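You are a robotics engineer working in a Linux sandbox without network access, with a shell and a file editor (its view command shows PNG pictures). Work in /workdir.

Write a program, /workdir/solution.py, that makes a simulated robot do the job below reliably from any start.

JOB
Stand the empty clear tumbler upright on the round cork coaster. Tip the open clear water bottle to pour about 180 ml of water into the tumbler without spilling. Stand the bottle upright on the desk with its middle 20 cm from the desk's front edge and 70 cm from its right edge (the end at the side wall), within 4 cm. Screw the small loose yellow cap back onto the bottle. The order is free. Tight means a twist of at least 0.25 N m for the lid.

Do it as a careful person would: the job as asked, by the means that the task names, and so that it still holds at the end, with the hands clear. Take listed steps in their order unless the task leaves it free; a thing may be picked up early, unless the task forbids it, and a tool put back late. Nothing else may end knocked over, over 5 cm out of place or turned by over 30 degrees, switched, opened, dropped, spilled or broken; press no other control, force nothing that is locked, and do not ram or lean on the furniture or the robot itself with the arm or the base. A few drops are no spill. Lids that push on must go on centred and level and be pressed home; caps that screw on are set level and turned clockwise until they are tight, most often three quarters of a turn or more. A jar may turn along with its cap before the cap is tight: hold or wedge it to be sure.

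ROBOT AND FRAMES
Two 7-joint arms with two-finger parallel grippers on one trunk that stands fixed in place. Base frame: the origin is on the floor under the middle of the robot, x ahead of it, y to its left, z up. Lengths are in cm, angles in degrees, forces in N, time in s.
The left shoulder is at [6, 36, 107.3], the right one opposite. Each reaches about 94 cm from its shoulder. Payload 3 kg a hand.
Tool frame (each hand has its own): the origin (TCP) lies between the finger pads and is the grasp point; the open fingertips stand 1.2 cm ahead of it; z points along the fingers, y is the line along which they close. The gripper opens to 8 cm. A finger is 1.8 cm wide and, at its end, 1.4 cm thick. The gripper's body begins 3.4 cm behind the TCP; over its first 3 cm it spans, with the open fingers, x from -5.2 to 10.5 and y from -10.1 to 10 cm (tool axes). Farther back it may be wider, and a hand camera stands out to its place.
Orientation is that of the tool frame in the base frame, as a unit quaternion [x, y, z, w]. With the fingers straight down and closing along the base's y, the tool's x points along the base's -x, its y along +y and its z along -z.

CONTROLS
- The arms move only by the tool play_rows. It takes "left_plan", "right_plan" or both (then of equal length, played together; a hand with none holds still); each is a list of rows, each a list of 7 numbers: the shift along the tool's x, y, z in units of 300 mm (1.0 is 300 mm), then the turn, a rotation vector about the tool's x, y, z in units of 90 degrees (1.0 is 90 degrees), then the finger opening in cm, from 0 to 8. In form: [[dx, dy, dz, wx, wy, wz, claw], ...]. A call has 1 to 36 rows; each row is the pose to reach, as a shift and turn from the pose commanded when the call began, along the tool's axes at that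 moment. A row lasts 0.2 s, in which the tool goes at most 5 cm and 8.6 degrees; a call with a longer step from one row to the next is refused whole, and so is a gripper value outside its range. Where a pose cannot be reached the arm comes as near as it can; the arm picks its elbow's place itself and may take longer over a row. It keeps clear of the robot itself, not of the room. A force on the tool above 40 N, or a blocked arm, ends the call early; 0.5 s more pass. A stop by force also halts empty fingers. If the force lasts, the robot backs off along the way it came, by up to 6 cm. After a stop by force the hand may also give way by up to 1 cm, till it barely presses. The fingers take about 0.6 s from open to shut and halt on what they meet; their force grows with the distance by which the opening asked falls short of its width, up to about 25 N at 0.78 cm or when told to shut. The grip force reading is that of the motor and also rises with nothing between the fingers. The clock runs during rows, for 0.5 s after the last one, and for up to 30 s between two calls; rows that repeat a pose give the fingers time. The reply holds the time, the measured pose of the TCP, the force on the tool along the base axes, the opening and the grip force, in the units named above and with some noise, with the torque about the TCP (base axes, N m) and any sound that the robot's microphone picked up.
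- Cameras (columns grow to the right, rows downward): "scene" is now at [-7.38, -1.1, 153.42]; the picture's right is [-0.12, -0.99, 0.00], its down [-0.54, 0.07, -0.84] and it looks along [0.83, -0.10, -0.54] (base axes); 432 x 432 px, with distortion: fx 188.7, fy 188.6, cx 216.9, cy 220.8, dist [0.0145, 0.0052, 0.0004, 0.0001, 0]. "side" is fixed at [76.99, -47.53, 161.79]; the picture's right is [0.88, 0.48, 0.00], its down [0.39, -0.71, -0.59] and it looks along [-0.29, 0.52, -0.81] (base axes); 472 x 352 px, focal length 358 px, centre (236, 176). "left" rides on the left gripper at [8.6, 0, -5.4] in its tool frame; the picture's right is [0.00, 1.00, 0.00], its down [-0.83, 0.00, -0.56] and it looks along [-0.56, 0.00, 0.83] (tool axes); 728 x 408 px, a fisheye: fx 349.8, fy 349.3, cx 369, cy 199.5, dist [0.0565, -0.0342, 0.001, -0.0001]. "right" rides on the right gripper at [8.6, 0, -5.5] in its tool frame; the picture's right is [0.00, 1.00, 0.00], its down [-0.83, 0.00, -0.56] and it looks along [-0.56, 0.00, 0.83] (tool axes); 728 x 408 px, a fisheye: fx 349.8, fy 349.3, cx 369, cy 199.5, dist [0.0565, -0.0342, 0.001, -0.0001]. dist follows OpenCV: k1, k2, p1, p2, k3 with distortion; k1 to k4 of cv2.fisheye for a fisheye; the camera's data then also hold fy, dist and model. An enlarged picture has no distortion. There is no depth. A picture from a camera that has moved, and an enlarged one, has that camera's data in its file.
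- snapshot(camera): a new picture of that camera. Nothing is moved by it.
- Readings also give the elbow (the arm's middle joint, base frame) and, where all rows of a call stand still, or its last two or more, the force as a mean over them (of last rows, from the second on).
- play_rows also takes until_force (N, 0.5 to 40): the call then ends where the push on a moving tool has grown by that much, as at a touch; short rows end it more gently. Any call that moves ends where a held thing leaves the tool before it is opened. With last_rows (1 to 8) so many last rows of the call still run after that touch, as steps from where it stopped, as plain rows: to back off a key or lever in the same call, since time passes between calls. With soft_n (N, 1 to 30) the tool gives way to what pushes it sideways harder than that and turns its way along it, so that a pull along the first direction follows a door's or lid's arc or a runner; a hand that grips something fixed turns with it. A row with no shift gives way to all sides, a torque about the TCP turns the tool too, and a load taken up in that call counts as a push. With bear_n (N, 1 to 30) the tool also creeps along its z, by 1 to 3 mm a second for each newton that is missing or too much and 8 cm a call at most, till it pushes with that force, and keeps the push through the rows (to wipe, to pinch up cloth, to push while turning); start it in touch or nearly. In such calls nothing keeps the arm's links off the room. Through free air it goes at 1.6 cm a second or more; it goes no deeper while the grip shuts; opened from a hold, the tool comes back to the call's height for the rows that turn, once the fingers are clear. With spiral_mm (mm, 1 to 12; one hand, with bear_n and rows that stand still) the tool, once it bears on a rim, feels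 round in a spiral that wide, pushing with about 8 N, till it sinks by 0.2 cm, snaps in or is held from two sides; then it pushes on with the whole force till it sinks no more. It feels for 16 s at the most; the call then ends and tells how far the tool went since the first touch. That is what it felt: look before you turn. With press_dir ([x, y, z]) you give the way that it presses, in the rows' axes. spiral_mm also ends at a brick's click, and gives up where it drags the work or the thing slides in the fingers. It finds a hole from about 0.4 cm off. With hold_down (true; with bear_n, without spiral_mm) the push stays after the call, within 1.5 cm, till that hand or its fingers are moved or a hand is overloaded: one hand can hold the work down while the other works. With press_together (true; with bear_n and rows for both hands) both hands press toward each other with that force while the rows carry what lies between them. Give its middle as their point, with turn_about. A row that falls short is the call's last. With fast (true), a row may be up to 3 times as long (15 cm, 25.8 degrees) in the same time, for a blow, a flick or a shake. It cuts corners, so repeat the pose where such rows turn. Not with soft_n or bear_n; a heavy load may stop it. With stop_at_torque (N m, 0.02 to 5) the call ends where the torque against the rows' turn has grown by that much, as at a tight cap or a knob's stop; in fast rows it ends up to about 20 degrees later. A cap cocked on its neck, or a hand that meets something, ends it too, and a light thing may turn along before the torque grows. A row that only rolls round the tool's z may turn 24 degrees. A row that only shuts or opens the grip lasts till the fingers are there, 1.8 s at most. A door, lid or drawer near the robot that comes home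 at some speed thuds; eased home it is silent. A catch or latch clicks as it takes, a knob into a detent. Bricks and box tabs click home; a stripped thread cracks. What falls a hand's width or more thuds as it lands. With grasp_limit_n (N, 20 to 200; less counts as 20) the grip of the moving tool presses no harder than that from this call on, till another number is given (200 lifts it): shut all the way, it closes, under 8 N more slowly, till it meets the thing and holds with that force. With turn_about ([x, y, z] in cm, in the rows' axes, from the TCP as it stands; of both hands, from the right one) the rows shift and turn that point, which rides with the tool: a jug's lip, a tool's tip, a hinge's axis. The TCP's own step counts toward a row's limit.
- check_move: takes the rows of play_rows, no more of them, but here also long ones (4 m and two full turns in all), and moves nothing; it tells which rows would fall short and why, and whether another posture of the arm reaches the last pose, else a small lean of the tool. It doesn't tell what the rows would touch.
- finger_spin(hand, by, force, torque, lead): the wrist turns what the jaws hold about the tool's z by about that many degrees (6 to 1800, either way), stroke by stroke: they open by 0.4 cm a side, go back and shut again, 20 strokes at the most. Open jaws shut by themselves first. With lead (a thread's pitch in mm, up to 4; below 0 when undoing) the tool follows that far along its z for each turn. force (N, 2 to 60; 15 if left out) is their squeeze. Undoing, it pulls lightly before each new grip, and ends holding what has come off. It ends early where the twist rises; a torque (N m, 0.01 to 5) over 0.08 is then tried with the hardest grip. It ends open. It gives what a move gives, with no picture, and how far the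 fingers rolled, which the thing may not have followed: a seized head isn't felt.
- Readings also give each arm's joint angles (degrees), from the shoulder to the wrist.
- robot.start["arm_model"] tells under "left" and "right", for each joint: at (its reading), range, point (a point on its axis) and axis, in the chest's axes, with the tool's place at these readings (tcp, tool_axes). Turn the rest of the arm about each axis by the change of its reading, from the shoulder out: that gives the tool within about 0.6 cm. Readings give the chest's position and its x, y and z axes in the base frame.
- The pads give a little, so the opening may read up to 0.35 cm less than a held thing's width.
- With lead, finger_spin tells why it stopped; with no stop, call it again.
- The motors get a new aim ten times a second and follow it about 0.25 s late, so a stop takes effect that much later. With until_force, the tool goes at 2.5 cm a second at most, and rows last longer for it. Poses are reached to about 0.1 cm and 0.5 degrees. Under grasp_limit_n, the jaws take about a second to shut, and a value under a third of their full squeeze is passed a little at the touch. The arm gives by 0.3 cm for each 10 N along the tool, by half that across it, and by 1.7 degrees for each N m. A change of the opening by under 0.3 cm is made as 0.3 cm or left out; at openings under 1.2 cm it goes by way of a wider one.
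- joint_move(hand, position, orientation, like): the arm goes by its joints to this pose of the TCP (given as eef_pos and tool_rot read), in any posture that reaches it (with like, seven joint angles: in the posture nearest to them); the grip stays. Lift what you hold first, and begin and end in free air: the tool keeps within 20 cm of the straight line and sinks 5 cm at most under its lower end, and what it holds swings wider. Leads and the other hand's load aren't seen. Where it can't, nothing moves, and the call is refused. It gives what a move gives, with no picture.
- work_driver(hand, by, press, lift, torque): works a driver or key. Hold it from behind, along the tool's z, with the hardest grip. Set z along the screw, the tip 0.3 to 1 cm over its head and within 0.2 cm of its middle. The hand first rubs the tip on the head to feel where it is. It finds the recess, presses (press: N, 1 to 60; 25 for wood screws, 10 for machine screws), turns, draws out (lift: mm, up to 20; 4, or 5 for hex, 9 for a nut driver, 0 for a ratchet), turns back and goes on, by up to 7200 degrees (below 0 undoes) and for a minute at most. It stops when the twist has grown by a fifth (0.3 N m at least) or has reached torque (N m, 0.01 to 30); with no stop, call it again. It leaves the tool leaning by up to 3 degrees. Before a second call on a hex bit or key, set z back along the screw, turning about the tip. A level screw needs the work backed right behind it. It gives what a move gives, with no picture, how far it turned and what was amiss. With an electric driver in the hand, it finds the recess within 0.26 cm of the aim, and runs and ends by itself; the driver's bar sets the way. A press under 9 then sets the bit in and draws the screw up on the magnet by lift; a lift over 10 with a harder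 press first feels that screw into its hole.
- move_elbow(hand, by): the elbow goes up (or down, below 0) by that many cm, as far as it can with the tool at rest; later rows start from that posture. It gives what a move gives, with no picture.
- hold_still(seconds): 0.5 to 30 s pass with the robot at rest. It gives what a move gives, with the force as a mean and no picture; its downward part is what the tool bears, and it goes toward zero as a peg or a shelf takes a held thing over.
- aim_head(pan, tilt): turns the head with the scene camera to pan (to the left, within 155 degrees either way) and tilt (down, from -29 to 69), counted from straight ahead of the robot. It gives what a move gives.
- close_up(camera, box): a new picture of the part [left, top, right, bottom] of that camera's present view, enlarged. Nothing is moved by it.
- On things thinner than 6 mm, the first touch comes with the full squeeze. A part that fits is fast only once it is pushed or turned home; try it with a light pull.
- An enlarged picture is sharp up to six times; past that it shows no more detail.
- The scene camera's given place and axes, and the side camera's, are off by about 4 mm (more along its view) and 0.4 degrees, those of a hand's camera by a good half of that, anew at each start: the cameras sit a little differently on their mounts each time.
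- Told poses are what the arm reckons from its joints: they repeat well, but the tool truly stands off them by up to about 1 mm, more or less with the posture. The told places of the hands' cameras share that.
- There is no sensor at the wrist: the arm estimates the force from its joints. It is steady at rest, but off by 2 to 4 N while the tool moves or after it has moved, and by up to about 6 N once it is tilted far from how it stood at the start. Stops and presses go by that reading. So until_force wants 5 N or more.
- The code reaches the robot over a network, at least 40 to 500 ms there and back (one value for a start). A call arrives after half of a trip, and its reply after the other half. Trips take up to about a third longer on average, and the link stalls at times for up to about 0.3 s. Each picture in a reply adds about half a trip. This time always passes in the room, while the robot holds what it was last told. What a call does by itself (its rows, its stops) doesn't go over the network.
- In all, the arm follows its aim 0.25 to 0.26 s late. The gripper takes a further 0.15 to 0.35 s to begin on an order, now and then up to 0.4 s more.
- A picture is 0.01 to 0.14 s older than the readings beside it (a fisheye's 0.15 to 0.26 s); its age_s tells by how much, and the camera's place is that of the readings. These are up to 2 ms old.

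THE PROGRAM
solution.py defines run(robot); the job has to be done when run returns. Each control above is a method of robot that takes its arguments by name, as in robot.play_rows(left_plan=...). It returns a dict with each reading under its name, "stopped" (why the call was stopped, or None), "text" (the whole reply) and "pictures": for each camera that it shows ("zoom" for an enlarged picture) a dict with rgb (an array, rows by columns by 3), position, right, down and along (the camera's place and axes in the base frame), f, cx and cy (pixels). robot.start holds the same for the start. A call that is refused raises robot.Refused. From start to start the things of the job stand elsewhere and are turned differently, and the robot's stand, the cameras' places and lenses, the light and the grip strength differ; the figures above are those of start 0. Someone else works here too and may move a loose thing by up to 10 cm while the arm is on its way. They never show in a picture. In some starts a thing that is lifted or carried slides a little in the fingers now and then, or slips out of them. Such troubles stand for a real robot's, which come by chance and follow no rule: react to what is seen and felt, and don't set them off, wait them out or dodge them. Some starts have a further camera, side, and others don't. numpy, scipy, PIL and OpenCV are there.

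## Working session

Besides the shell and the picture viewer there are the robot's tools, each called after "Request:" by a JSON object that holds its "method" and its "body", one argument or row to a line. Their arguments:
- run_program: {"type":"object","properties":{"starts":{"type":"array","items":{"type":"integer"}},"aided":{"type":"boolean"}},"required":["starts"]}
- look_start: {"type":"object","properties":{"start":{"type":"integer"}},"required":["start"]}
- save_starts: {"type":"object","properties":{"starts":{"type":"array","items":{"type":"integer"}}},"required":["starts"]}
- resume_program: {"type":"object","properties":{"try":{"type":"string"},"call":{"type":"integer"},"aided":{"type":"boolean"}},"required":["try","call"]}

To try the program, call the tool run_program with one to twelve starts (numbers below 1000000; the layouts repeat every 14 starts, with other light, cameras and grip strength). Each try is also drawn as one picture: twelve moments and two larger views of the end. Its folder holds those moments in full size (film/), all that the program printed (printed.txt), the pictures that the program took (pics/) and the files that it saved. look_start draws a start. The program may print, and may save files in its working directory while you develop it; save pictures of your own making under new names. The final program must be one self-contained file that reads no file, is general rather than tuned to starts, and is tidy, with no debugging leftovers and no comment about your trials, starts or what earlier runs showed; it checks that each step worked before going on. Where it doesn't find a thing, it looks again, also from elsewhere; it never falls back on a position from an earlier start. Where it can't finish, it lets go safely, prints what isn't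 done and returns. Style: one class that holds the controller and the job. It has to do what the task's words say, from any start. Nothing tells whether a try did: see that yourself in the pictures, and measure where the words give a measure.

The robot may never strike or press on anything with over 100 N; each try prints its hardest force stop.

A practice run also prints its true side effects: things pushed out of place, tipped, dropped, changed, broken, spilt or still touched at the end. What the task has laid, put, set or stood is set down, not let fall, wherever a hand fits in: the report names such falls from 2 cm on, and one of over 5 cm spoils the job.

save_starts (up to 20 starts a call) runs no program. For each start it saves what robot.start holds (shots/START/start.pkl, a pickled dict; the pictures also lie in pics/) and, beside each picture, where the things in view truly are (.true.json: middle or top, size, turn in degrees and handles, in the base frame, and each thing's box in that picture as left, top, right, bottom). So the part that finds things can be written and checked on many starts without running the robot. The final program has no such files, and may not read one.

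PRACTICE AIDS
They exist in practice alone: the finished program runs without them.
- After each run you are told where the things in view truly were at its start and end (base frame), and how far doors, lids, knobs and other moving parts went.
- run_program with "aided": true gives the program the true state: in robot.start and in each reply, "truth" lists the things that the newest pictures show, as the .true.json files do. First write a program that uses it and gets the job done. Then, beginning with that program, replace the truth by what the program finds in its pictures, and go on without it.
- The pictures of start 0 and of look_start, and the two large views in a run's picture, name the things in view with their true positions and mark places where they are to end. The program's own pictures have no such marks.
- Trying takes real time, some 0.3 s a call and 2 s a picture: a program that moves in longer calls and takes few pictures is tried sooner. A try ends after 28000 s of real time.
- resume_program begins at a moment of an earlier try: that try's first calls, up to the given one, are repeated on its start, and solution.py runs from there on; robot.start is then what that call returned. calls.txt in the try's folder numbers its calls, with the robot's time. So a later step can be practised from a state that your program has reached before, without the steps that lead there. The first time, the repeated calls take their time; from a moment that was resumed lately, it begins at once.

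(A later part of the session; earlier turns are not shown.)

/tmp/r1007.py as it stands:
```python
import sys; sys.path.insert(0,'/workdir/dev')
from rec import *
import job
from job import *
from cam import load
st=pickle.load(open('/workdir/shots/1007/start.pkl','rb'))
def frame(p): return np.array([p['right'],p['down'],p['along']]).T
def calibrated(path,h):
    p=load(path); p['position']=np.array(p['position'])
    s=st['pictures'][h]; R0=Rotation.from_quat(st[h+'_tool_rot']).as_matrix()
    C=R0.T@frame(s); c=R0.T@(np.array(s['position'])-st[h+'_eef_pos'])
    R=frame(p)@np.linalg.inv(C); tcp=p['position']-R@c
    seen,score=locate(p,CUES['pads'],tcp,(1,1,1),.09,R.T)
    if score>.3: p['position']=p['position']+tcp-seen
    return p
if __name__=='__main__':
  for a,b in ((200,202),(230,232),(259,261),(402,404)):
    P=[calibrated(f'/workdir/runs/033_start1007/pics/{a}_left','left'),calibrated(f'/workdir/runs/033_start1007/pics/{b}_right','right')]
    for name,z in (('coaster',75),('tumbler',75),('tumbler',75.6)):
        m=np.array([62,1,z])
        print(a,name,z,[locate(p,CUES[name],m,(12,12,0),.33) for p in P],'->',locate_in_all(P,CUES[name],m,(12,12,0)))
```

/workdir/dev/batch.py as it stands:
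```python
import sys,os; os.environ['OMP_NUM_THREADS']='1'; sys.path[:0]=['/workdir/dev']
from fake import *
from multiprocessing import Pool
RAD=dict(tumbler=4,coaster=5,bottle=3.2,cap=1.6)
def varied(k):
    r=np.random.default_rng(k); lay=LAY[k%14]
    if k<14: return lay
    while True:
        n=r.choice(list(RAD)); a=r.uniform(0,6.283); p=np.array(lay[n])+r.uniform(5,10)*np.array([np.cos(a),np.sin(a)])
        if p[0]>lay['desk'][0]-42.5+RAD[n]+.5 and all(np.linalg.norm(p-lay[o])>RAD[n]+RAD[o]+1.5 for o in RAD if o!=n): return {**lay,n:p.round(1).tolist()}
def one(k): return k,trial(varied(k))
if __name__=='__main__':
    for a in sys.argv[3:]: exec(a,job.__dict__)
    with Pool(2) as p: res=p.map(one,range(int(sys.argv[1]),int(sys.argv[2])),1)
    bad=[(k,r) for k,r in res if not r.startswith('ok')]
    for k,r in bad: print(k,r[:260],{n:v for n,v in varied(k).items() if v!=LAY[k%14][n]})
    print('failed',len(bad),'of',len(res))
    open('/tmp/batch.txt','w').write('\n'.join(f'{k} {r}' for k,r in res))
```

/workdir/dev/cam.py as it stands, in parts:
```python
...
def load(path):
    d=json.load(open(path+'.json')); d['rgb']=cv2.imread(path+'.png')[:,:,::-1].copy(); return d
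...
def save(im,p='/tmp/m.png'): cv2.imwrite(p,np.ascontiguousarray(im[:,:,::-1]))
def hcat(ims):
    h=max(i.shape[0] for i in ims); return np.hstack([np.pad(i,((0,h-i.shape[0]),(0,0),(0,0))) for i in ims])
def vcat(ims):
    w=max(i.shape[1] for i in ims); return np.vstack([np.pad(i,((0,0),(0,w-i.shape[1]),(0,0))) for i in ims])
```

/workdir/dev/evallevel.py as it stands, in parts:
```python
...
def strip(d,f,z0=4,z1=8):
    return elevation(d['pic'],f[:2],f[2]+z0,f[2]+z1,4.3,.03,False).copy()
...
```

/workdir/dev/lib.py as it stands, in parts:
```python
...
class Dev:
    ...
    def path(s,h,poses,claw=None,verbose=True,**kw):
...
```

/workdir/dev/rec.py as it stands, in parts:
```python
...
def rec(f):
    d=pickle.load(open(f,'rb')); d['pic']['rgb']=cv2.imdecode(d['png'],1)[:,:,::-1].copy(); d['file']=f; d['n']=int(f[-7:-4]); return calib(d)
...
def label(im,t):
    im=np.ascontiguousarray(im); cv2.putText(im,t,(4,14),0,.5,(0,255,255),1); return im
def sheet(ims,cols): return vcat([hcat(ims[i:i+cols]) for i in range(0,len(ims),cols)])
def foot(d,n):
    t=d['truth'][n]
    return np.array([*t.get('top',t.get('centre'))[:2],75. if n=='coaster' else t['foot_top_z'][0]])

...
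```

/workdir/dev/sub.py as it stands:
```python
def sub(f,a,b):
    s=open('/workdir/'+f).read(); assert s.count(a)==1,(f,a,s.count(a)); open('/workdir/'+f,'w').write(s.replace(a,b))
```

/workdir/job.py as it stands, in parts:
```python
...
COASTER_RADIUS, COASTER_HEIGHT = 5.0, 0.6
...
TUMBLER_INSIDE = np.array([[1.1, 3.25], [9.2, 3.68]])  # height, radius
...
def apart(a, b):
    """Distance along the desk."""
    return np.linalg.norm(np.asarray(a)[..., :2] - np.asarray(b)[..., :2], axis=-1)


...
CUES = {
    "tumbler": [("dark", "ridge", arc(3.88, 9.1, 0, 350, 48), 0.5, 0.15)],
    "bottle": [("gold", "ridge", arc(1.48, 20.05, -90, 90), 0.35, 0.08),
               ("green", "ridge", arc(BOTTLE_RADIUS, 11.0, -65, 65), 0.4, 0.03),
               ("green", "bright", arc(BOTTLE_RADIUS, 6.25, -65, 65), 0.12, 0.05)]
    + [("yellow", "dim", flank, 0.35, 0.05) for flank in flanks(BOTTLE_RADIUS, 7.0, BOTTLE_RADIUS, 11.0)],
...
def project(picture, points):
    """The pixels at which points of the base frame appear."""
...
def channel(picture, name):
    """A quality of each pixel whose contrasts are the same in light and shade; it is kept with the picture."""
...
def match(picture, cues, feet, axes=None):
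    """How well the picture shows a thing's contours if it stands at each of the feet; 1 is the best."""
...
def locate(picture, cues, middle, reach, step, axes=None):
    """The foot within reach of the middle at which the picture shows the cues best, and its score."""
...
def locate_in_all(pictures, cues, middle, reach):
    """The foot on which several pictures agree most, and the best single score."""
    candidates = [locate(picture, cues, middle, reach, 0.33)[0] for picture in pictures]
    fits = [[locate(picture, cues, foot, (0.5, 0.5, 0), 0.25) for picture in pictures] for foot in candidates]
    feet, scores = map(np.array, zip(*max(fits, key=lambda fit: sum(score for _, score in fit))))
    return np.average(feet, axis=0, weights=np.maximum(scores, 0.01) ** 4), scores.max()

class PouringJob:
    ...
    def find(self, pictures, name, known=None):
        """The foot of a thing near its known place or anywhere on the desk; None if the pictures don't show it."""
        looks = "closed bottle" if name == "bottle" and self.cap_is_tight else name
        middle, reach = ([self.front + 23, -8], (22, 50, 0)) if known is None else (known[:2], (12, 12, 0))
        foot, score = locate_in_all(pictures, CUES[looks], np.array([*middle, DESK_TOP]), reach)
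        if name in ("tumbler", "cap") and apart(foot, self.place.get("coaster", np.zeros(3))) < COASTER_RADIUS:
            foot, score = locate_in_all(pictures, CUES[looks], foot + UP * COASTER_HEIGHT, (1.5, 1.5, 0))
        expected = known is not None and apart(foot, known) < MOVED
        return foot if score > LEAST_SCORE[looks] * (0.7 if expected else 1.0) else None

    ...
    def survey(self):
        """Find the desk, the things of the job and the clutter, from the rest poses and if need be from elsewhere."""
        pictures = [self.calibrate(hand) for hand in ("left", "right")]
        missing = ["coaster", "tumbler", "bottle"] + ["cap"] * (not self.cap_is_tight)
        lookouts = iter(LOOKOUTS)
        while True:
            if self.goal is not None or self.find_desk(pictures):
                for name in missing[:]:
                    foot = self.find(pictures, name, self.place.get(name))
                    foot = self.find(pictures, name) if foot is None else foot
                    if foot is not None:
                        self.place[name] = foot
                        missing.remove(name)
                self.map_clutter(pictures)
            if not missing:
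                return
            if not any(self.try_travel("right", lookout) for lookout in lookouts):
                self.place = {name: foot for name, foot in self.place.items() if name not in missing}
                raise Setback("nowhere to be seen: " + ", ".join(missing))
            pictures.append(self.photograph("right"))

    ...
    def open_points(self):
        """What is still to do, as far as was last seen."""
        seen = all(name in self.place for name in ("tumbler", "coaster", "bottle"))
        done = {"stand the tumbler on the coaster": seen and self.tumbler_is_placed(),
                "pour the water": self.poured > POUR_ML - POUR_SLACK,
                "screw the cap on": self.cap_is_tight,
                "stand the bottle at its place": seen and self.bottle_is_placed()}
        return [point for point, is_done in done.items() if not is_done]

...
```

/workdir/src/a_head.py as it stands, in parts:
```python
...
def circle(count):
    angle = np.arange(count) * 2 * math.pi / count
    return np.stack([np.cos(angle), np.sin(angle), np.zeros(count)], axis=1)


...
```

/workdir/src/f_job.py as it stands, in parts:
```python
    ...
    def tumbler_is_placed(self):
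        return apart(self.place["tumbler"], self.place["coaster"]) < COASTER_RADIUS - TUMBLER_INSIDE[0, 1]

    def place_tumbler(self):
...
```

```bash
cd /workdir && cat > /tmp/v.py <<'EOF'
import sys; sys.path.insert(0,'/tmp')
from r1007 import *
p=calibrated('/workdir/runs/033_start1007/pics/202_right','right')
im=p['rgb'].copy()
for c,col in (((65.59,6.86),(255,0,0)),((62.4,0.3),(0,255,0))):
    pts=project(p,np.array([*c,75.5])+5*circle(40)).astype(int)
    for q in pts: cv2.circle(im,tuple(map(int,q)),1,col,-1)
sp=cv2.cvtColor(np.uint8(np.clip(channel(p,'speckle')*170,0,255)),cv2.COLOR_GRAY2RGB)
c=project(p,np.array([63.,3,76])).astype(int); x,y=c
cr=lambda a:cv2.resize(a[max(0,y-90):y+90,max(0,x-110):x+110],None,fx=2.5,fy=2.5,interpolation=cv2.INTER_CUBIC)
save(vcat([hcat([p['rgb'],sp]),hcat([cr(p['rgb']),cr(im),cr(sp)])]))
for cc in ((65.59,6.86),(62.4,0.3)):
    f,s=locate(p,CUES['coaster'],np.array([*cc,75.]),(1,1,0),.25)
    print(f,s,[match(p,[cue],f[None])[0] for cue in CUES['coaster']])
EOF
python /tmp/v.py
```

```text
[65.62  6.89 75.  ] 0.5877464 [np.float32(0.4404441), np.float32(0.6622769), np.float32(0.5450759), np.float32(0.7954724)]
[62.37  0.14 75.  ] 0.5091968 [np.float32(0.5248466), np.float32(0.7767577), np.float32(0.19016638), np.float32(0.6040819)]
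```

View /tmp/m.png

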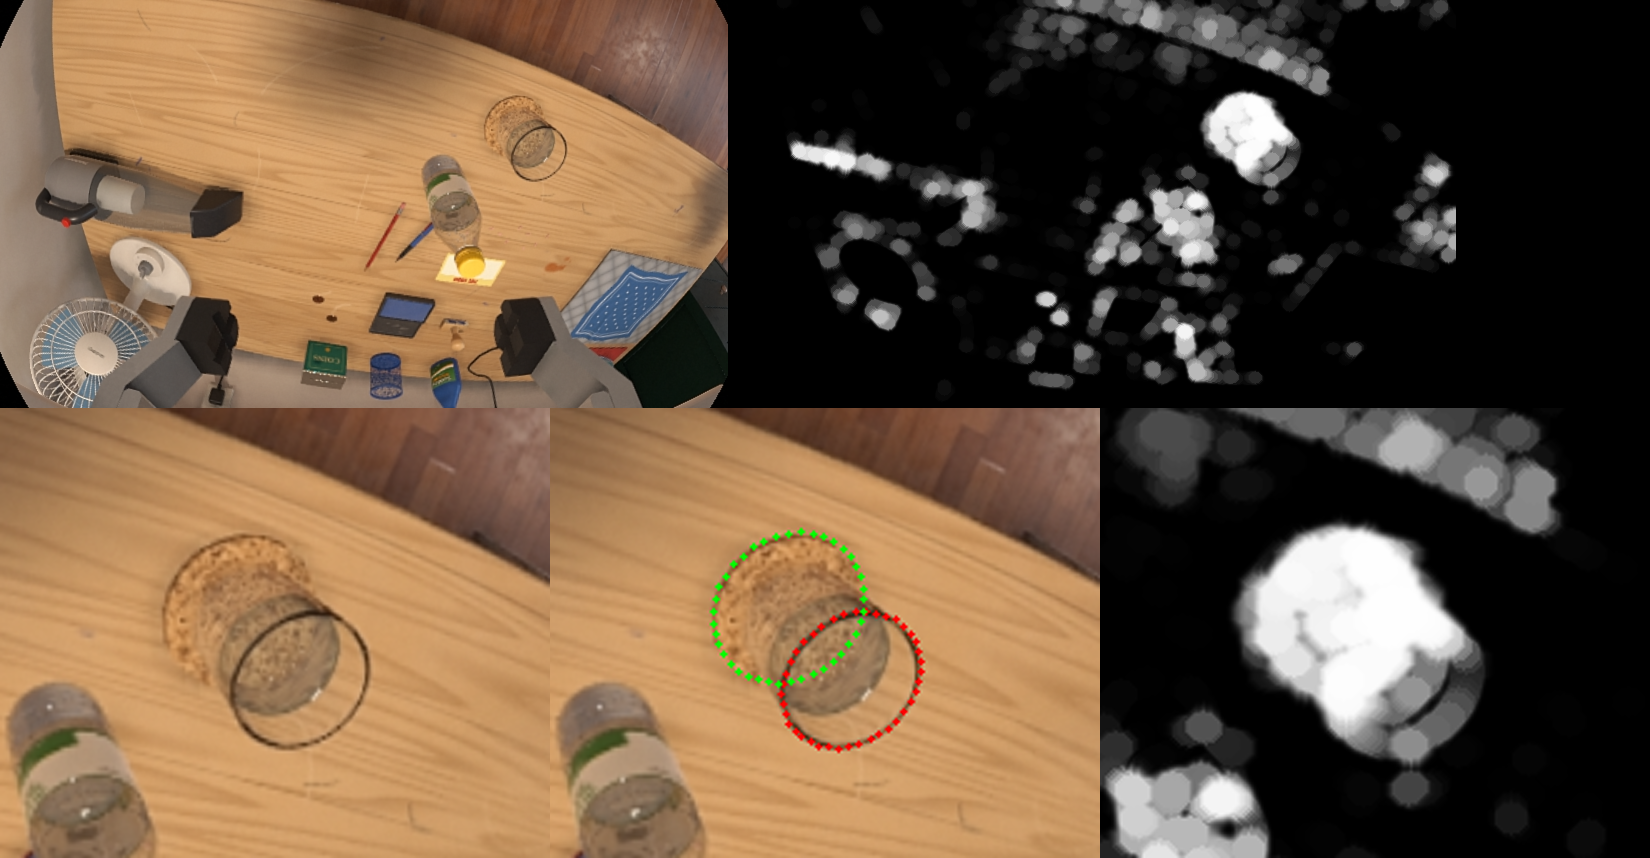

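```bash
cd /workdir && cat > dev/evalunder.py <<'EOF'
import sys,os,json; os.environ['OMP_NUM_THREADS']='1'; sys.path.insert(0,'/workdir/dev')
from rec import *
import job
from job import *
from cam import load
from multiprocessing import Pool
cv2.setNumThreads(1)
def one(f):
    d=rec(f)
    if d['camera'] not in ('left','right') or d['pic'].get('model')!='fisheye': return
    T=d['truth']
    if 'tumbler' not in T or 'coaster' not in T: return
    t,c=foot(d,'tumbler'),foot(d,'coaster')
    if t[2]>76: return
    p=d['pic']
    best,s=locate_in_all([p],CUES['coaster'],c,(12,12,0))
    u,us=locate_in_all([p],CUES['coaster'],np.array([*t[:2],75.]),(1.5,1.5,0))
    return f,d['camera'],d['tag'],float(apart(t,c)),float(apart(best,c)),float(s),float(apart(u,c)),float(us)
if __name__=='__main__':
    fs=sorted(glob.glob('/workdir/runs/02[4-9]*/rec_*.pkl')+glob.glob('/workdir/runs/03*/rec_*.pkl'))
    print(len(fs))
    with Pool(2) as Q: out=[o for o in Q.map(one,fs[::1],8) if o]
    pickle.dump(out,open('/tmp/under.pkl','wb'))
    on=[o for o in out if o[3]<2]; off=[o for o in out if o[3]>=2]
    print('on',len(on),'off',len(off))
    print('off: highest under scores'); 
    for o in sorted(off,key=lambda o:-o[7])[:12]: print(o[0][14:],o[1],o[2],np.round(o[3:],2))
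    print('on: false best')
    for o in on:
        if o[4]>1.5 and o[5]>.45: print(o[0][14:],o[1],o[2],np.round(o[3:],2))
    print('on: under score pct',np.percentile([o[7] for o in on],[1,5,25,50,75]))
EOF
time python dev/evalunder.py
```

```text
959
on 442 off 216
off: highest under scores
024_start112/rec_006.pkl right calibrate  [29.    0.76  0.67 27.44  0.49]
031_start140/rec_006.pkl right calibrate  [29.    0.74  0.66 27.61  0.47]
031_start140/rec_025.pkl right calibrate  [29.    0.4   0.65 27.45  0.46]
031_start140/rec_045.pkl right calibrate  [29.    0.37  0.65 27.44  0.46]
031_start147/rec_006.pkl right calibrate  [36.18  0.74  0.64 37.16  0.43]
031_start143/rec_006.pkl right calibrate  [16.56  0.29  0.63 17.25  0.43]
031_start145/rec_006.pkl right calibrate  [16.4   0.48  0.64 15.05  0.41]
024_start115/rec_006.pkl right calibrate  [16.56  0.22  0.64 16.8   0.4 ]
024_start116/rec_006.pkl right calibrate  [17.52  0.5   0.65 16.06  0.39]
031_start148/rec_006.pkl right calibrate  [26.82  0.83  0.68 27.14  0.39]
031_start116/rec_006.pkl right calibrate  [17.52  0.55  0.65 16.04  0.39]
031_start141/rec_046.pkl right calibrate  [13.7   0.72  0.63 12.73  0.38]
on: false best
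024_start113/rec_047.pkl left look bottle [ 0.1  13.35  0.46  1.84  0.28]
024_start119/rec_105.pkl left look  [ 0.36 13.62  0.46  2.66  0.15]
024_start121/rec_107.pkl left look  [0.22 1.57 0.48 1.56 0.48]
031_start140/rec_143.pkl left look  [0.32 1.64 0.55 1.62 0.55]
on: under score pct [0.   0.   0.25 0.48 0.59]
real	0m43.543s
user	1m14.474s
sys	0m5.295s
```

```bash
cd /workdir && cat dev/sub.py && python - <<'EOF'
import sys; sys.path.insert(0,'/workdir/dev')
from sub import sub
sub('src/d_look.py','''        looks = "closed bottle" if name''','''        if name == "coaster" and self.poured and self.tumbler_is_placed():
            return self.place[name]  # it can't be taken from under the tumbler, whose water shows it twice
        looks = "closed bottle" if name''')
sub('src/d_look.py','''missing = ["coaster", "tumbler", "bottle"]''','''missing = ["tumbler", "coaster", "bottle"]''')
sub('src/f_job.py','''        return apart(self.place["tumbler"], self.place["coaster"]) < COASTER_RADIUS - TUMBLER_INSIDE[0, 1]
''','''        return "tumbler" in self.place and "coaster" in self.place \\
            and apart(self.place["tumbler"], self.place["coaster"]) < COASTER_RADIUS - TUMBLER_INSIDE[0, 1]
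''')
sub('src/g_rest.py','''        seen = all(name in self.place for name in ("tumbler", "coaster", "bottle"))
        done = {"stand the tumbler on the coaster": seen and self.tumbler_is_placed(),''','''        seen = "bottle" in self.place and "coaster" in self.place
        done = {"stand the tumbler on the coaster": self.tumbler_is_placed(),''')
EOF
python build.py && diff job.py solution.py; time python dev/evalsurvey.py
```

```text
def sub(f,a,b):
    s=open('/workdir/'+f).read(); assert s.count(a)==1,(f,a,s.count(a)); open('/workdir/'+f,'w').write(s.replace(a,b))
592,593d591
<         if name == "coaster" and self.poured and self.tumbler_is_placed():
<             return self.place[name]  # it can't be taken from under the tumbler, whose water shows it twice
628c626
<         missing = ["tumbler", "coaster", "bottle"] + ["cap"] * (not self.cap_is_tight)
---
>         missing = ["coaster", "tumbler", "bottle"] + ["cap"] * (not self.cap_is_tight)
829,830c827
<         return "tumbler" in self.place and "coaster" in self.place \
<             and apart(self.place["tumbler"], self.place["coaster"]) < COASTER_RADIUS - TUMBLER_INSIDE[0, 1]
---
>         return apart(self.place["tumbler"], self.place["coaster"]) < COASTER_RADIUS - TUMBLER_INSIDE[0, 1]
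1196,1197c1193,1194
<         seen = "bottle" in self.place and "coaster" in self.place
<         done = {"stand the tumbler on the coaster": self.tumbler_is_placed(),
---
>         seen = all(name in self.place for name in ("tumbler", "coaster", "bottle"))
>         done = {"stand the tumbler on the coaster": seen and self.tumbler_is_placed(),
goal err mean [-0.2  0.1] sd [0.2 0.4] max [0.7 0.8] cpu 4.205636978149414
real	1m8.602s
user	1m59.559s
sys	0m7.184s
```

```bash
cd /workdir && cat > dev/levels.py <<'EOF'
import sys,re,os; sys.path.insert(0,'/workdir/dev')
from rec import *
import cam
ims=[]
for d in sorted(sum([glob.glob(f'/workdir/runs/{r}_start*') for r in sys.argv[1:]],[])):
    fs=sorted(f[:-4] for f in glob.glob(d+'/pics/*.png') if not os.path.basename(f).startswith('000'))
    last=None; run=0
    for f in fs:
        if f.endswith('zoom'):
            run+=1
            if run>=8: last=f
        else: run=0
    if last is None: continue
    im=cam.load(last)['rgb']
    ims.append(label(cv2.resize(im,(380,380),interpolation=cv2.INTER_AREA),d.split('start')[1]+' '+open(d+'/printed.txt').read().strip().split('\n')[-1][:22]))
save(sheet(ims,5))
EOF
python dev/levels.py 032 033
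```

```text
(no output)
```

View /tmp/m.png

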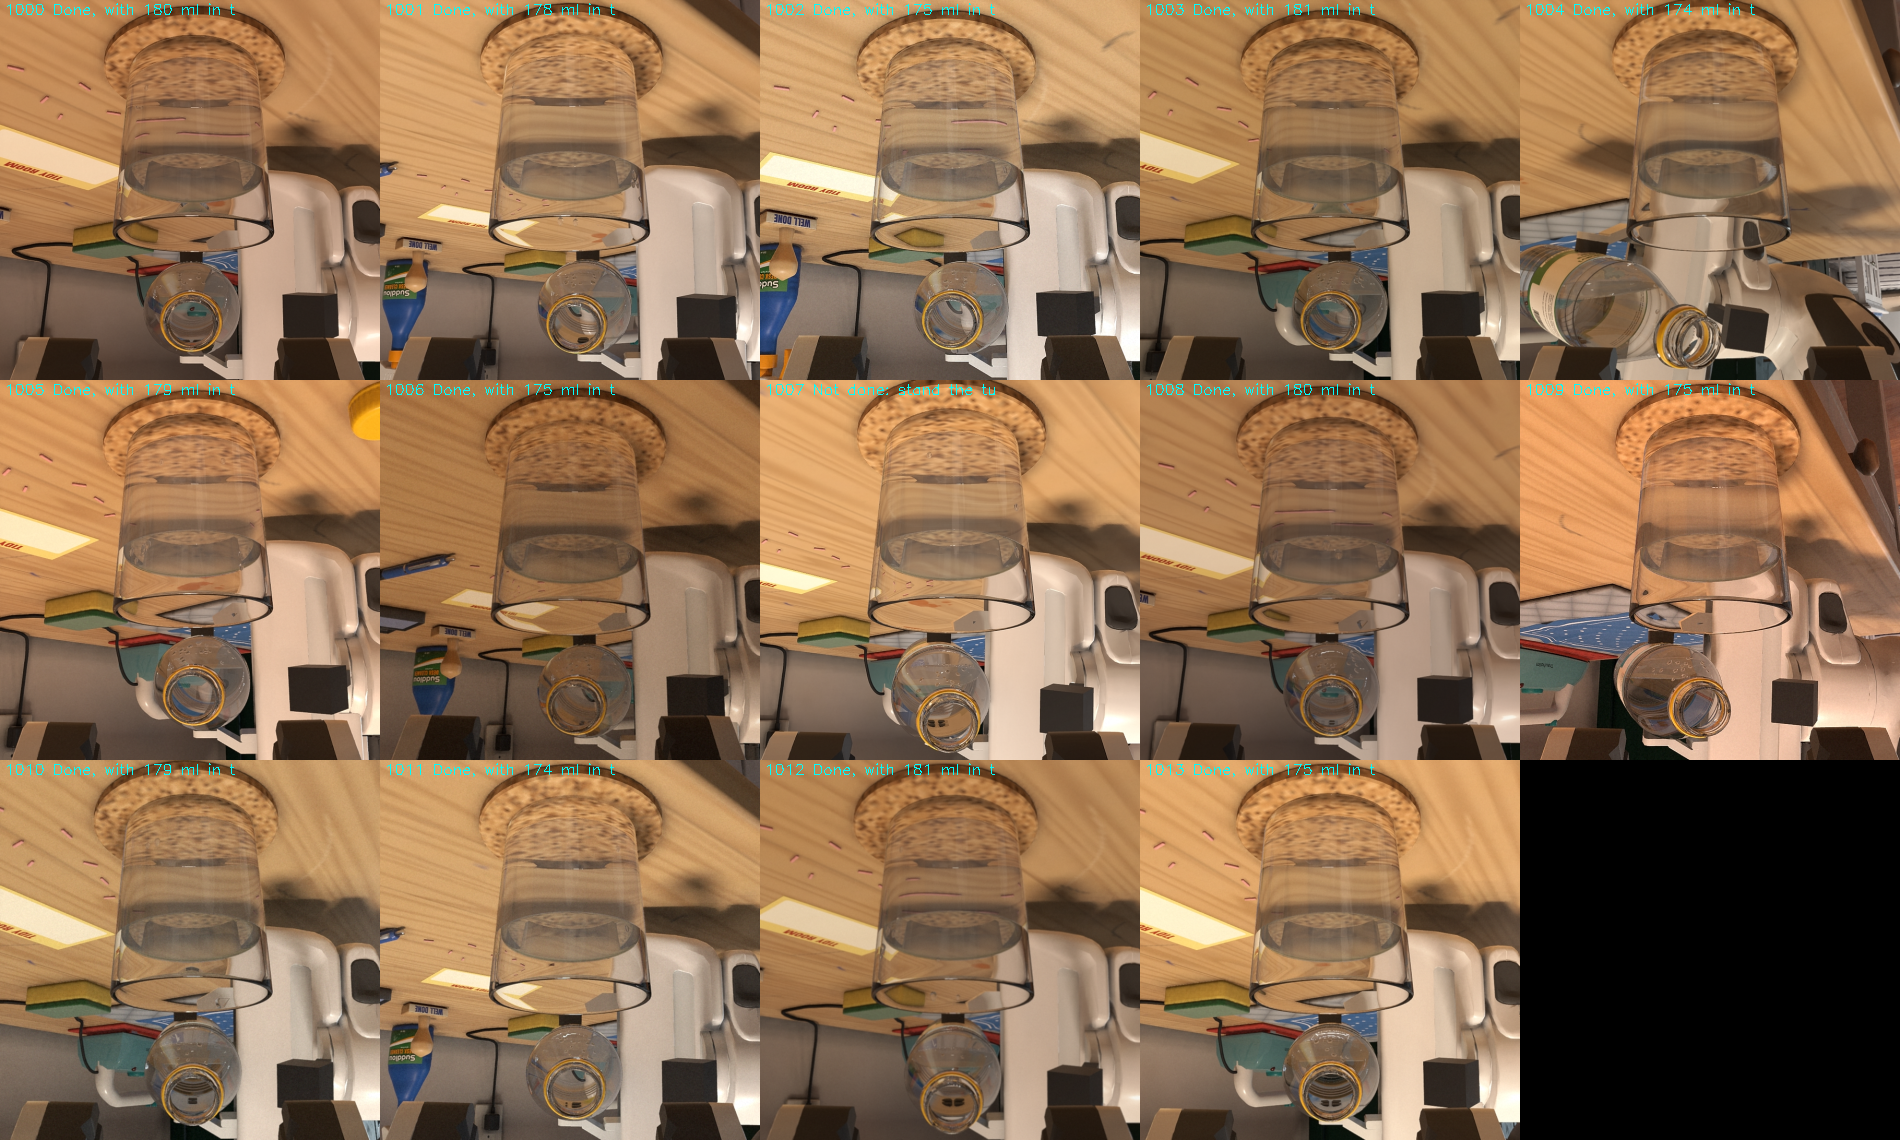

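```bash
cd /workdir && time python dev/batch.py 0 14 && cp job.py solution.py
```

```text
failed 0 of 14
real	0m39.306s
user	1m14.607s
sys	0m0.373s
```

Request:
{"method": "run_program", "body": {
  "starts": [1021,1014,1015,1016,1017,1018,1019,1020]
}}

```text
start 1021: the program ran to its end; ended at 308 s after 188 calls; force stops 0; side effects: none; picture: runs/035_start1021/film.png
truly, at the start (base frame, cm): tumbler middle [68.0, -15.7, 79.6], turned -25.0 degrees; coaster top [62.7, 0.2, 75.6], turned -172.0 degrees; water bottle middle [65.3, 19.6, 85.6], turned 4.0 degrees; desk top [95.5, 3.0, 75.0], turned -90.0 degrees; coaster middle [62.7, 0.2, 75.3], turned -172.0 degrees
truly, at the end (base frame, cm): tumbler middle [62.6, 0.2, 80.2], turned -18.0 degrees; coaster top [62.7, 0.2, 75.6], turned -172.0 degrees; water bottle middle [73.5, -8.9, 85.6], turned 4.0 degrees; desk top [95.5, 3.0, 75.0], turned -90.0 degrees; lid middle [73.5, -8.9, 96.0], turned 72.0 degrees
truly, parts that move: desk left drawer slides from 0 (shut) to 380 (open) mm: 0 at the start, 0 to 0 on the way, 0 at the end; desk right drawer slides from 0 (shut) to 380 (open) mm: 0 at the start, 0 to 0 on the way, 0 at the end; hand vacuum power button slides from 0 (shut) to 2 (open) mm: -0 at the start, -0 to -0 on the way, -0 at the end
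Setback: the cap slipped out
Done, with 174 ml in the tumbler

start 1014: the program ran to its end; ended at 314 s after 177 calls; force stops 0; side effects: none; picture: runs/035_start1014/film.png
truly, at the start (base frame, cm): tumbler middle [69.1, -19.5, 79.6], turned -4.0 degrees; coaster top [79.5, -2.0, 75.6], turned -90.0 degrees; water bottle middle [71.5, 13.4, 85.6], turned -121.0 degrees; desk top [100.5, -2.0, 75.0], turned -90.0 degrees
truly, at the end (base frame, cm): tumbler middle [79.3, -2.2, 80.2], turned 48.0 degrees; coaster top [79.5, -2.0, 75.6], turned -90.0 degrees; water bottle middle [77.5, -12.9, 85.6], turned -132.0 degrees; desk top [100.5, -2.0, 75.0], turned -90.0 degrees; lid middle [77.5, -12.9, 96.0], turned 47.0 degrees
truly, parts that move: desk left drawer slides from 0 (shut) to 380 (open) mm: 0 at the start, 0 to 0 on the way, 0 at the end; desk right drawer slides from 0 (shut) to 380 (open) mm: 0 at the start, 0 to 0 on the way, 0 at the end; desk cleaner bottle trigger turns from 0 (shut) to 20 (open) degrees: -0 at the start, -0 to -0 on the way, -0 at the end
Setback: the cap slipped out
Done, with 178 ml in the tumbler

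start 1015: the program ran to its end; ended at 296 s after 176 calls; force stops 0; side effects: none; picture: runs/035_start1015/film.png
truly, at the start (base frame, cm): tumbler middle [75.8, -42.4, 79.6], turned -87.0 degrees; coaster top [69.9, -6.7, 75.6], turned -167.0 degrees; water bottle middle [82.0, 14.2, 85.6], turned 93.0 degrees; desk top [105.5, 3.0, 75.0], turned -90.0 degrees; lid middle [74.0, 5.6, 75.6], turned -90.0 degrees
truly, at the end (base frame, cm): tumbler middle [69.8, -6.8, 80.2], turned -86.0 degrees; coaster top [69.9, -6.7, 75.6], turned -167.0 degrees; water bottle middle [83.4, -9.2, 85.6], turned 120.0 degrees; desk top [105.5, 3.0, 75.0], turned -90.0 degrees; lid middle [83.4, -9.2, 96.0], turned -42.0 degrees
truly, parts that move: desk left drawer slides from 0 (shut) to 380 (open) mm: 0 at the start, 0 to 0 on the way, 0 at the end; desk right drawer slides from 0 (shut) to 380 (open) mm: 0 at the start, 0 to 0 on the way, 0 at the end; desk fan speed dial turns from 0 (shut) to 120 (open) degrees: 0 at the start, 0 to 0 on the way, 0 at the end; desk fan vanes turns from 0 (shut) to 180 (open) degrees: 0 at the start, 0 to 0 on the way, 0 at the end; hand vacuum power button slides from 0 (shut) to 2 (open) mm: -0 at the start, -0 to -0 on the way, -0 at the end
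Done, with 174 ml in the tumbler

start 1016: the program ran to its end; ended at 283 s after 171 calls; force stops 0; side effects: none; picture: runs/035_start1016/film.png
truly, at the start (base frame, cm): tumbler middle [80.1, -18.6, 79.6], turned -71.0 degrees; coaster top [76.7, 8.0, 75.6], turned -90.0 degrees; water bottle middle [75.7, 23.0, 85.6], turned -90.0 degrees; desk top [100.5, 8.0, 75.0], turned -90.0 degrees
truly, at the end (base frame, cm): tumbler middle [76.1, 8.2, 80.2], turned -127.0 degrees; coaster top [76.7, 8.0, 75.6], turned -90.0 degrees; water bottle middle [78.0, -3.8, 85.6], turned -90.0 degrees; desk top [100.5, 8.0, 75.0], turned -90.0 degrees; lid middle [78.0, -3.8, 96.0], turned 30.0 degrees
truly, parts that move: desk left drawer slides from 0 (shut) to 380 (open) mm: 0 at the start, 0 to 0 on the way, 0 at the end; desk right drawer slides from 0 (shut) to 380 (open) mm: 0 at the start, 0 to 0 on the way, 0 at the end; hand vacuum power button slides from 0 (shut) to 2 (open) mm: -0 at the start, -0 to -0 on the way, -0 at the end; desk fan speed dial turns from 0 (shut) to 120 (open) degrees: 0 at the start, 0 to 0 on the way, 0 at the end; desk cleaner bottle trigger turns from 0 (shut) to 20 (open) degrees: -0 at the start, -0 to -0 on the way, -0 at the end
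Done, with 175 ml in the tumbler

start 1017: the program ran to its end; ended at 135 s after 82 calls; force stops 0; side effects: coaster was pushed out of place; picture: runs/035_start1017/film.png
truly, at the start (base frame, cm): tumbler middle [66.3, -29.2, 79.6], turned -139.0 degrees; coaster top [78.8, 6.2, 75.6], turned 80.0 degrees; water bottle middle [94.0, 20.8, 85.6], turned 61.0 degrees; desk top [100.5, 3.0, 75.0], turned -90.0 degrees
truly, at the end (base frame, cm): tumbler middle [80.2, 0.4, 79.6], turned -135.0 degrees; coaster top [80.8, 13.9, 75.6], turned 87.0 degrees; water bottle middle [94.0, 20.8, 85.6], turned 61.0 degrees; desk top [100.5, 3.0, 75.0], turned -90.0 degrees
truly, parts that move: desk left drawer slides from 0 (shut) to 380 (open) mm: 0 at the start, 0 to 0 on the way, 0 at the end; desk right drawer slides from 0 (shut) to 380 (open) mm: 0 at the start, 0 to 0 on the way, 0 at the end; hand vacuum power button slides from 0 (shut) to 2 (open) mm: -0 at the start, -0 to -0 on the way, -0 at the end; desk fan speed dial turns from 0 (shut) to 120 (open) degrees: 0 at the start, 0 to 0 on the way, 0 at the end; desk fan vanes turns from 0 (shut) to 180 (open) degrees: 0 at the start, 0 to 0 on the way, 0 at the end
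Setback: there is no way to carry the tumbler to its place
Setback: the right hand can't get at the tumbler
Setback: the right hand can't get at the tumbler
Setback: the right hand can't get at the tumbler
Setback: the right hand can't get at the tumbler
Setback: the right hand can't get at the tumbler
Setback: the right hand can't get at the tumbler
Setback: the right hand can't get at the tumbler
Not done: stand the tumbler on the coaster, pour the water, screw the cap on, stand the bottle at its place

start 1018: the program ran to its end; ended at 384 s after 223 calls; force stops 0; side effects: none; picture: runs/035_start1018/film.png
truly, at the start (base frame, cm): tumbler middle [61.1, -13.6, 79.6], turned -75.0 degrees; coaster top [61.0, 18.7, 75.6], turned 12.0 degrees; water bottle middle [71.4, 18.0, 85.6], turned -90.0 degrees; desk top [95.5, 3.0, 75.0], turned -90.0 degrees; pencil middle [86.9, -15.0, 75.4], turned -8.0 degrees; pen middle [84.9, -9.0, 75.5], turned -20.0 degrees
truly, at the end (base frame, cm): tumbler middle [60.9, 18.8, 80.2], turned -92.0 degrees; coaster top [61.0, 18.7, 75.6], turned 12.0 degrees; water bottle middle [73.2, -9.0, 85.6], turned -20.0 degrees; desk top [95.5, 3.0, 75.0], turned -90.0 degrees; lid middle [73.2, -9.0, 96.0], turned 50.0 degrees; coaster middle [61.0, 18.7, 75.3], turned 12.0 degrees
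truly, parts that move: desk left drawer slides from 0 (shut) to 380 (open) mm: 0 at the start, 0 to 0 on the way, 0 at the end; desk right drawer slides from 0 (shut) to 380 (open) mm: 0 at the start, 0 to 0 on the way, 0 at the end; hand vacuum power button slides from 0 (shut) to 2 (open) mm: -0 at the start, -0 to -0 on the way, -0 at the end; desk fan speed dial turns from 0 (shut) to 120 (open) degrees: 0 at the start, 0 to 0 on the way, 0 at the end
Setback: the cap slipped out
Done, with 176 ml in the tumbler

start 1019: the program ran to its end; ended at 357 s after 204 calls; force stops 1, the hardest at 40 N; side effects: none; picture: runs/035_start1019/film.png
truly, at the start (base frame, cm): tumbler middle [57.3, 1.0, 79.6], turned 33.0 degrees; coaster top [73.7, 6.4, 75.6], turned 89.0 degrees; water bottle middle [66.3, 17.3, 85.6], turned 166.0 degrees; desk top [95.5, 3.0, 75.0], turned -90.0 degrees; pen middle [87.0, -7.7, 75.5], turned -20.0 degrees
truly, at the end (base frame, cm): tumbler middle [73.4, 6.1, 80.2], turned 125.0 degrees; coaster top [73.7, 6.4, 75.6], turned 89.0 degrees; water bottle middle [72.8, -9.2, 85.6], turned 126.0 degrees; desk top [95.5, 3.0, 75.0], turned -90.0 degrees; lid middle [72.8, -9.2, 96.0], turned 51.0 degrees
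truly, parts that move: desk left drawer slides from 0 (shut) to 380 (open) mm: 0 at the start, 0 to 0 on the way, 0 at the end; desk right drawer slides from 0 (shut) to 380 (open) mm: 0 at the start, 0 to 0 on the way, 0 at the end; desk cleaner bottle trigger turns from 0 (shut) to 20 (open) degrees: -0 at the start, -0 to -0 on the way, -0 at the end
Setback: stopped in row 8 (left hand): the force on the tool passed its limit at 40 N (the readings are from after the stop); the commanded pose is now the measured one
Done, with 179 ml in the tumbler

start 1020: the program ran to its end; ended at 288 s after 177 calls; force stops 0; side effects: none; picture: runs/035_start1020/film.png
truly, at the start (base frame, cm): tumbler middle [62.5, -18.5, 79.6], turned 122.0 degrees; coaster top [66.3, -3.5, 75.6], turned -123.0 degrees; water bottle middle [87.5, 24.6, 85.6], turned -180.0 degrees; desk top [100.5, 8.0, 75.0], turned -90.0 degrees; lid middle [69.0, 13.0, 75.6], turned -90.0 degrees
truly, at the end (base frame, cm): tumbler middle [66.1, -3.5, 80.2], turned 124.0 degrees; coaster top [66.3, -3.5, 75.6], turned -123.0 degrees; water bottle middle [78.4, -4.4, 85.6], turned 155.0 degrees; desk top [100.5, 8.0, 75.0], turned -90.0 degrees; lid middle [78.4, -4.4, 96.0], turned 40.0 degrees
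truly, parts that move: desk left drawer slides from 0 (shut) to 380 (open) mm: 0 at the start, 0 to 0 on the way, 0 at the end; desk right drawer slides from 0 (shut) to 380 (open) mm: 0 at the start, 0 to 0 on the way, 0 at the end; hand vacuum power button slides from 0 (shut) to 2 (open) mm: -0 at the start, -0 to -0 on the way, -0 at the end; desk fan speed dial turns from 0 (shut) to 120 (open) degrees: 0 at the start, 0 to 0 on the way, 0 at the end; desk cleaner bottle trigger turns from 0 (shut) to 20 (open) degrees: -0 at the start, -0 to -0 on the way, -0 at the end
Done, with 175 ml in the tumbler
```

```bash
cd /workdir; cat runs/035_start1017/calls.txt | tr '\n' ';' | cut -c1-2500; ls runs/035_start1017/pics | grep png | tr '\n' ' '
```

```text
1 1.5 s play_rows;2 3.1 s play_rows;3 4.8 s play_rows;4 5.0 s snapshot;5 7.0 s play_rows;6 7.2 s snapshot;7 15.2 s play_rows;8 17.3 s play_rows;9 17.6 s snapshot;10 21.5 s play_rows;11 21.7 s snapshot;12 23.1 s play_rows;13 25.6 s play_rows;14 27.7 s play_rows;15 29.0 s play_rows;16 35.4 s play_rows;17 37.5 s play_rows;18 40.2 s play_rows;19 42.7 s play_rows;20 44.9 s play_rows;21 46.2 s play_rows;22 47.7 s play_rows;23 47.9 s snapshot;24 50.8 s play_rows;25 52.9 s play_rows;26 53.1 s snapshot;27 57.7 s play_rows;28 57.9 s snapshot;29 59.2 s play_rows;30 62.3 s play_rows;31 64.8 s play_rows;32 66.8 s play_rows;33 67.0 s snapshot;34 72.9 s play_rows;35 73.1 s snapshot;36 73.6 s snapshot;37 75.6 s play_rows;38 77.1 s play_rows;39 78.5 s play_rows;40 80.7 s play_rows;41 82.2 s play_rows;42 83.8 s play_rows;43 87.2 s play_rows;44 88.9 s play_rows;45 89.2 s snapshot;46 91.5 s play_rows;47 91.8 s snapshot;48 92.8 s snapshot;49 95.5 s play_rows;50 95.8 s snapshot;51 97.7 s play_rows;52 98.0 s snapshot;53 98.9 s snapshot;54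 101.7 s play_rows;55 101.9 s snapshot;56 103.9 s play_rows;57 104.1 s snapshot;58 105.2 s snapshot;59 107.9 s play_rows;60 108.1 s snapshot;61 110.1 s play_rows;62 110.3 s snapshot;63 111.4 s snapshot;64 114.2 s play_rows;65 114.4 s snapshot;66 116.3 s play_rows;67 116.6 s snapshot;68 117.6 s snapshot;69 120.3 s play_rows;70 120.6 s snapshot;71 122.5 s play_rows;72 122.8 s snapshot;73 123.8 s snapshot;74 126.6 s play_rows;75 126.8 s snapshot;76 128.8 s play_rows;77 129.0 s snapshot;78 130.1 s snapshot;79 132.8 s play_rows;80 133.1 s snapshot;81 135.0 s play_rows;82 135.2 s snapshot;
000_left.png 000_right.png 000_scene.png 000_side.png 004_left.png 007_right.png 011_right.png 014_right.png 029_left.png 034_right.png 036_right.png 043_left.png 046_right.png 047_left.png 059_left.png 061_right.png 062_left.png 065_left.png 067_right.png 068_left.png 071_left.png 073_right.png 074_left.png 077_left.png 079_right.png 080_left.png 083_left.png 085_right.png 086_left.png 089_left.png 091_right.png 092_left.png 094_left.png 097_right.png 098_left.png 100_left.png 103_right.png 
```

View /workdir/runs/035_start1017/film.png

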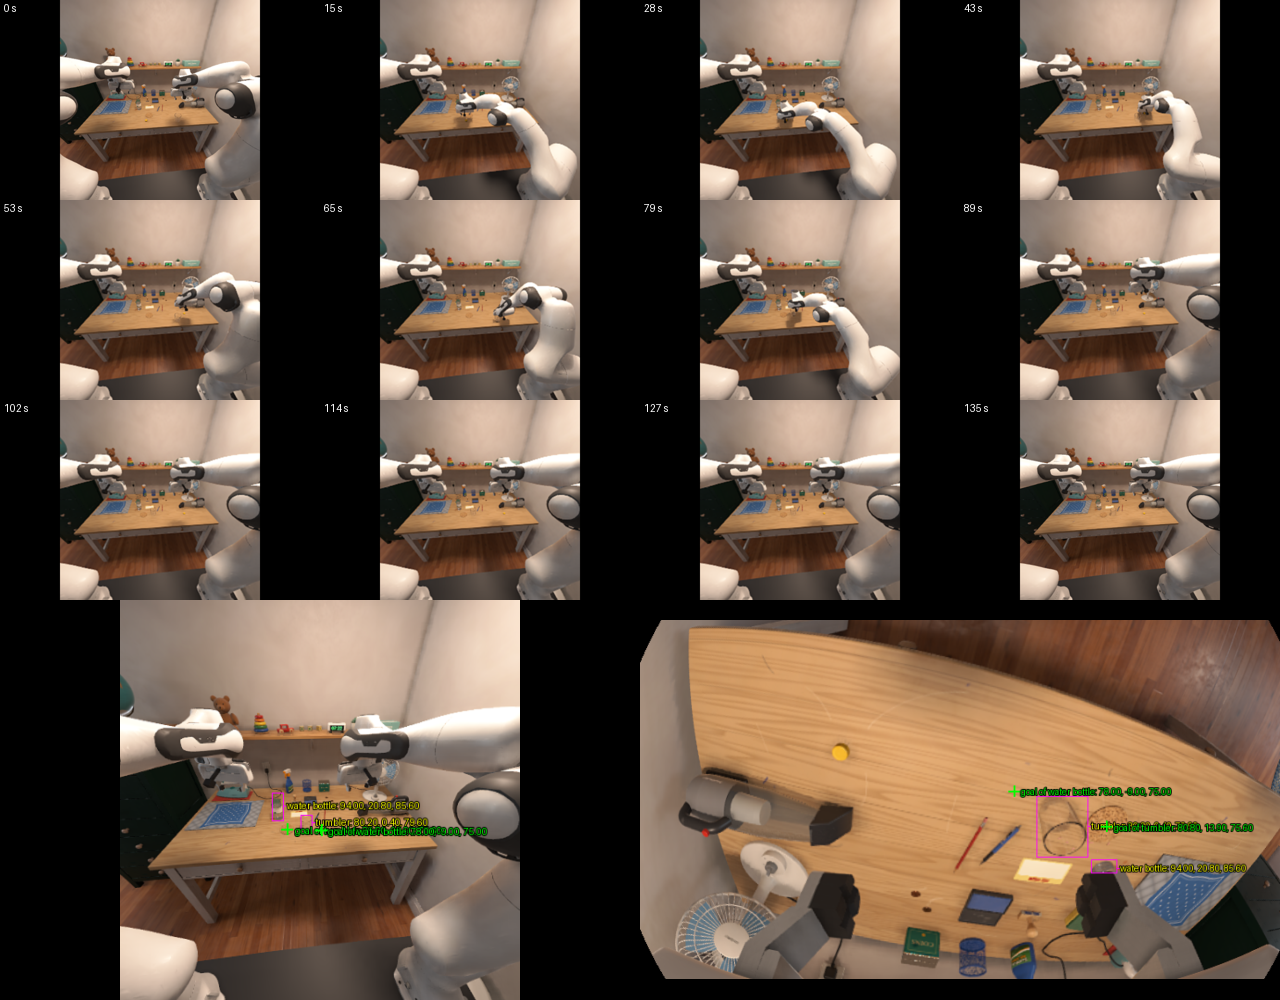

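```bash
cd /workdir && cat > /tmp/v.py <<'EOF'
import sys; sys.path.insert(0,'/workdir/dev')
from rec import *
import cam, job
ims=[]
for n in '004_left 029_left 034_right 036_right 043_left 046_right 047_left 059_left'.split():
    p=cam.load('/workdir/runs/035_start1017/pics/'+n); im=p['rgb'].copy()
    for c,col in (((78.8,6.2),(255,0,0)),((80.8,13.9),(0,255,0))):
        for q in cam.project(p,np.array([*c,75.5])+5.6*job.circle(24)).astype(int): cv2.circle(im,tuple(map(int,q)),1,col,-1)
    ims.append(label(im,n))
save(sheet(ims,2))
EOF
python /tmp/v.py
```

```text
(no output)
```

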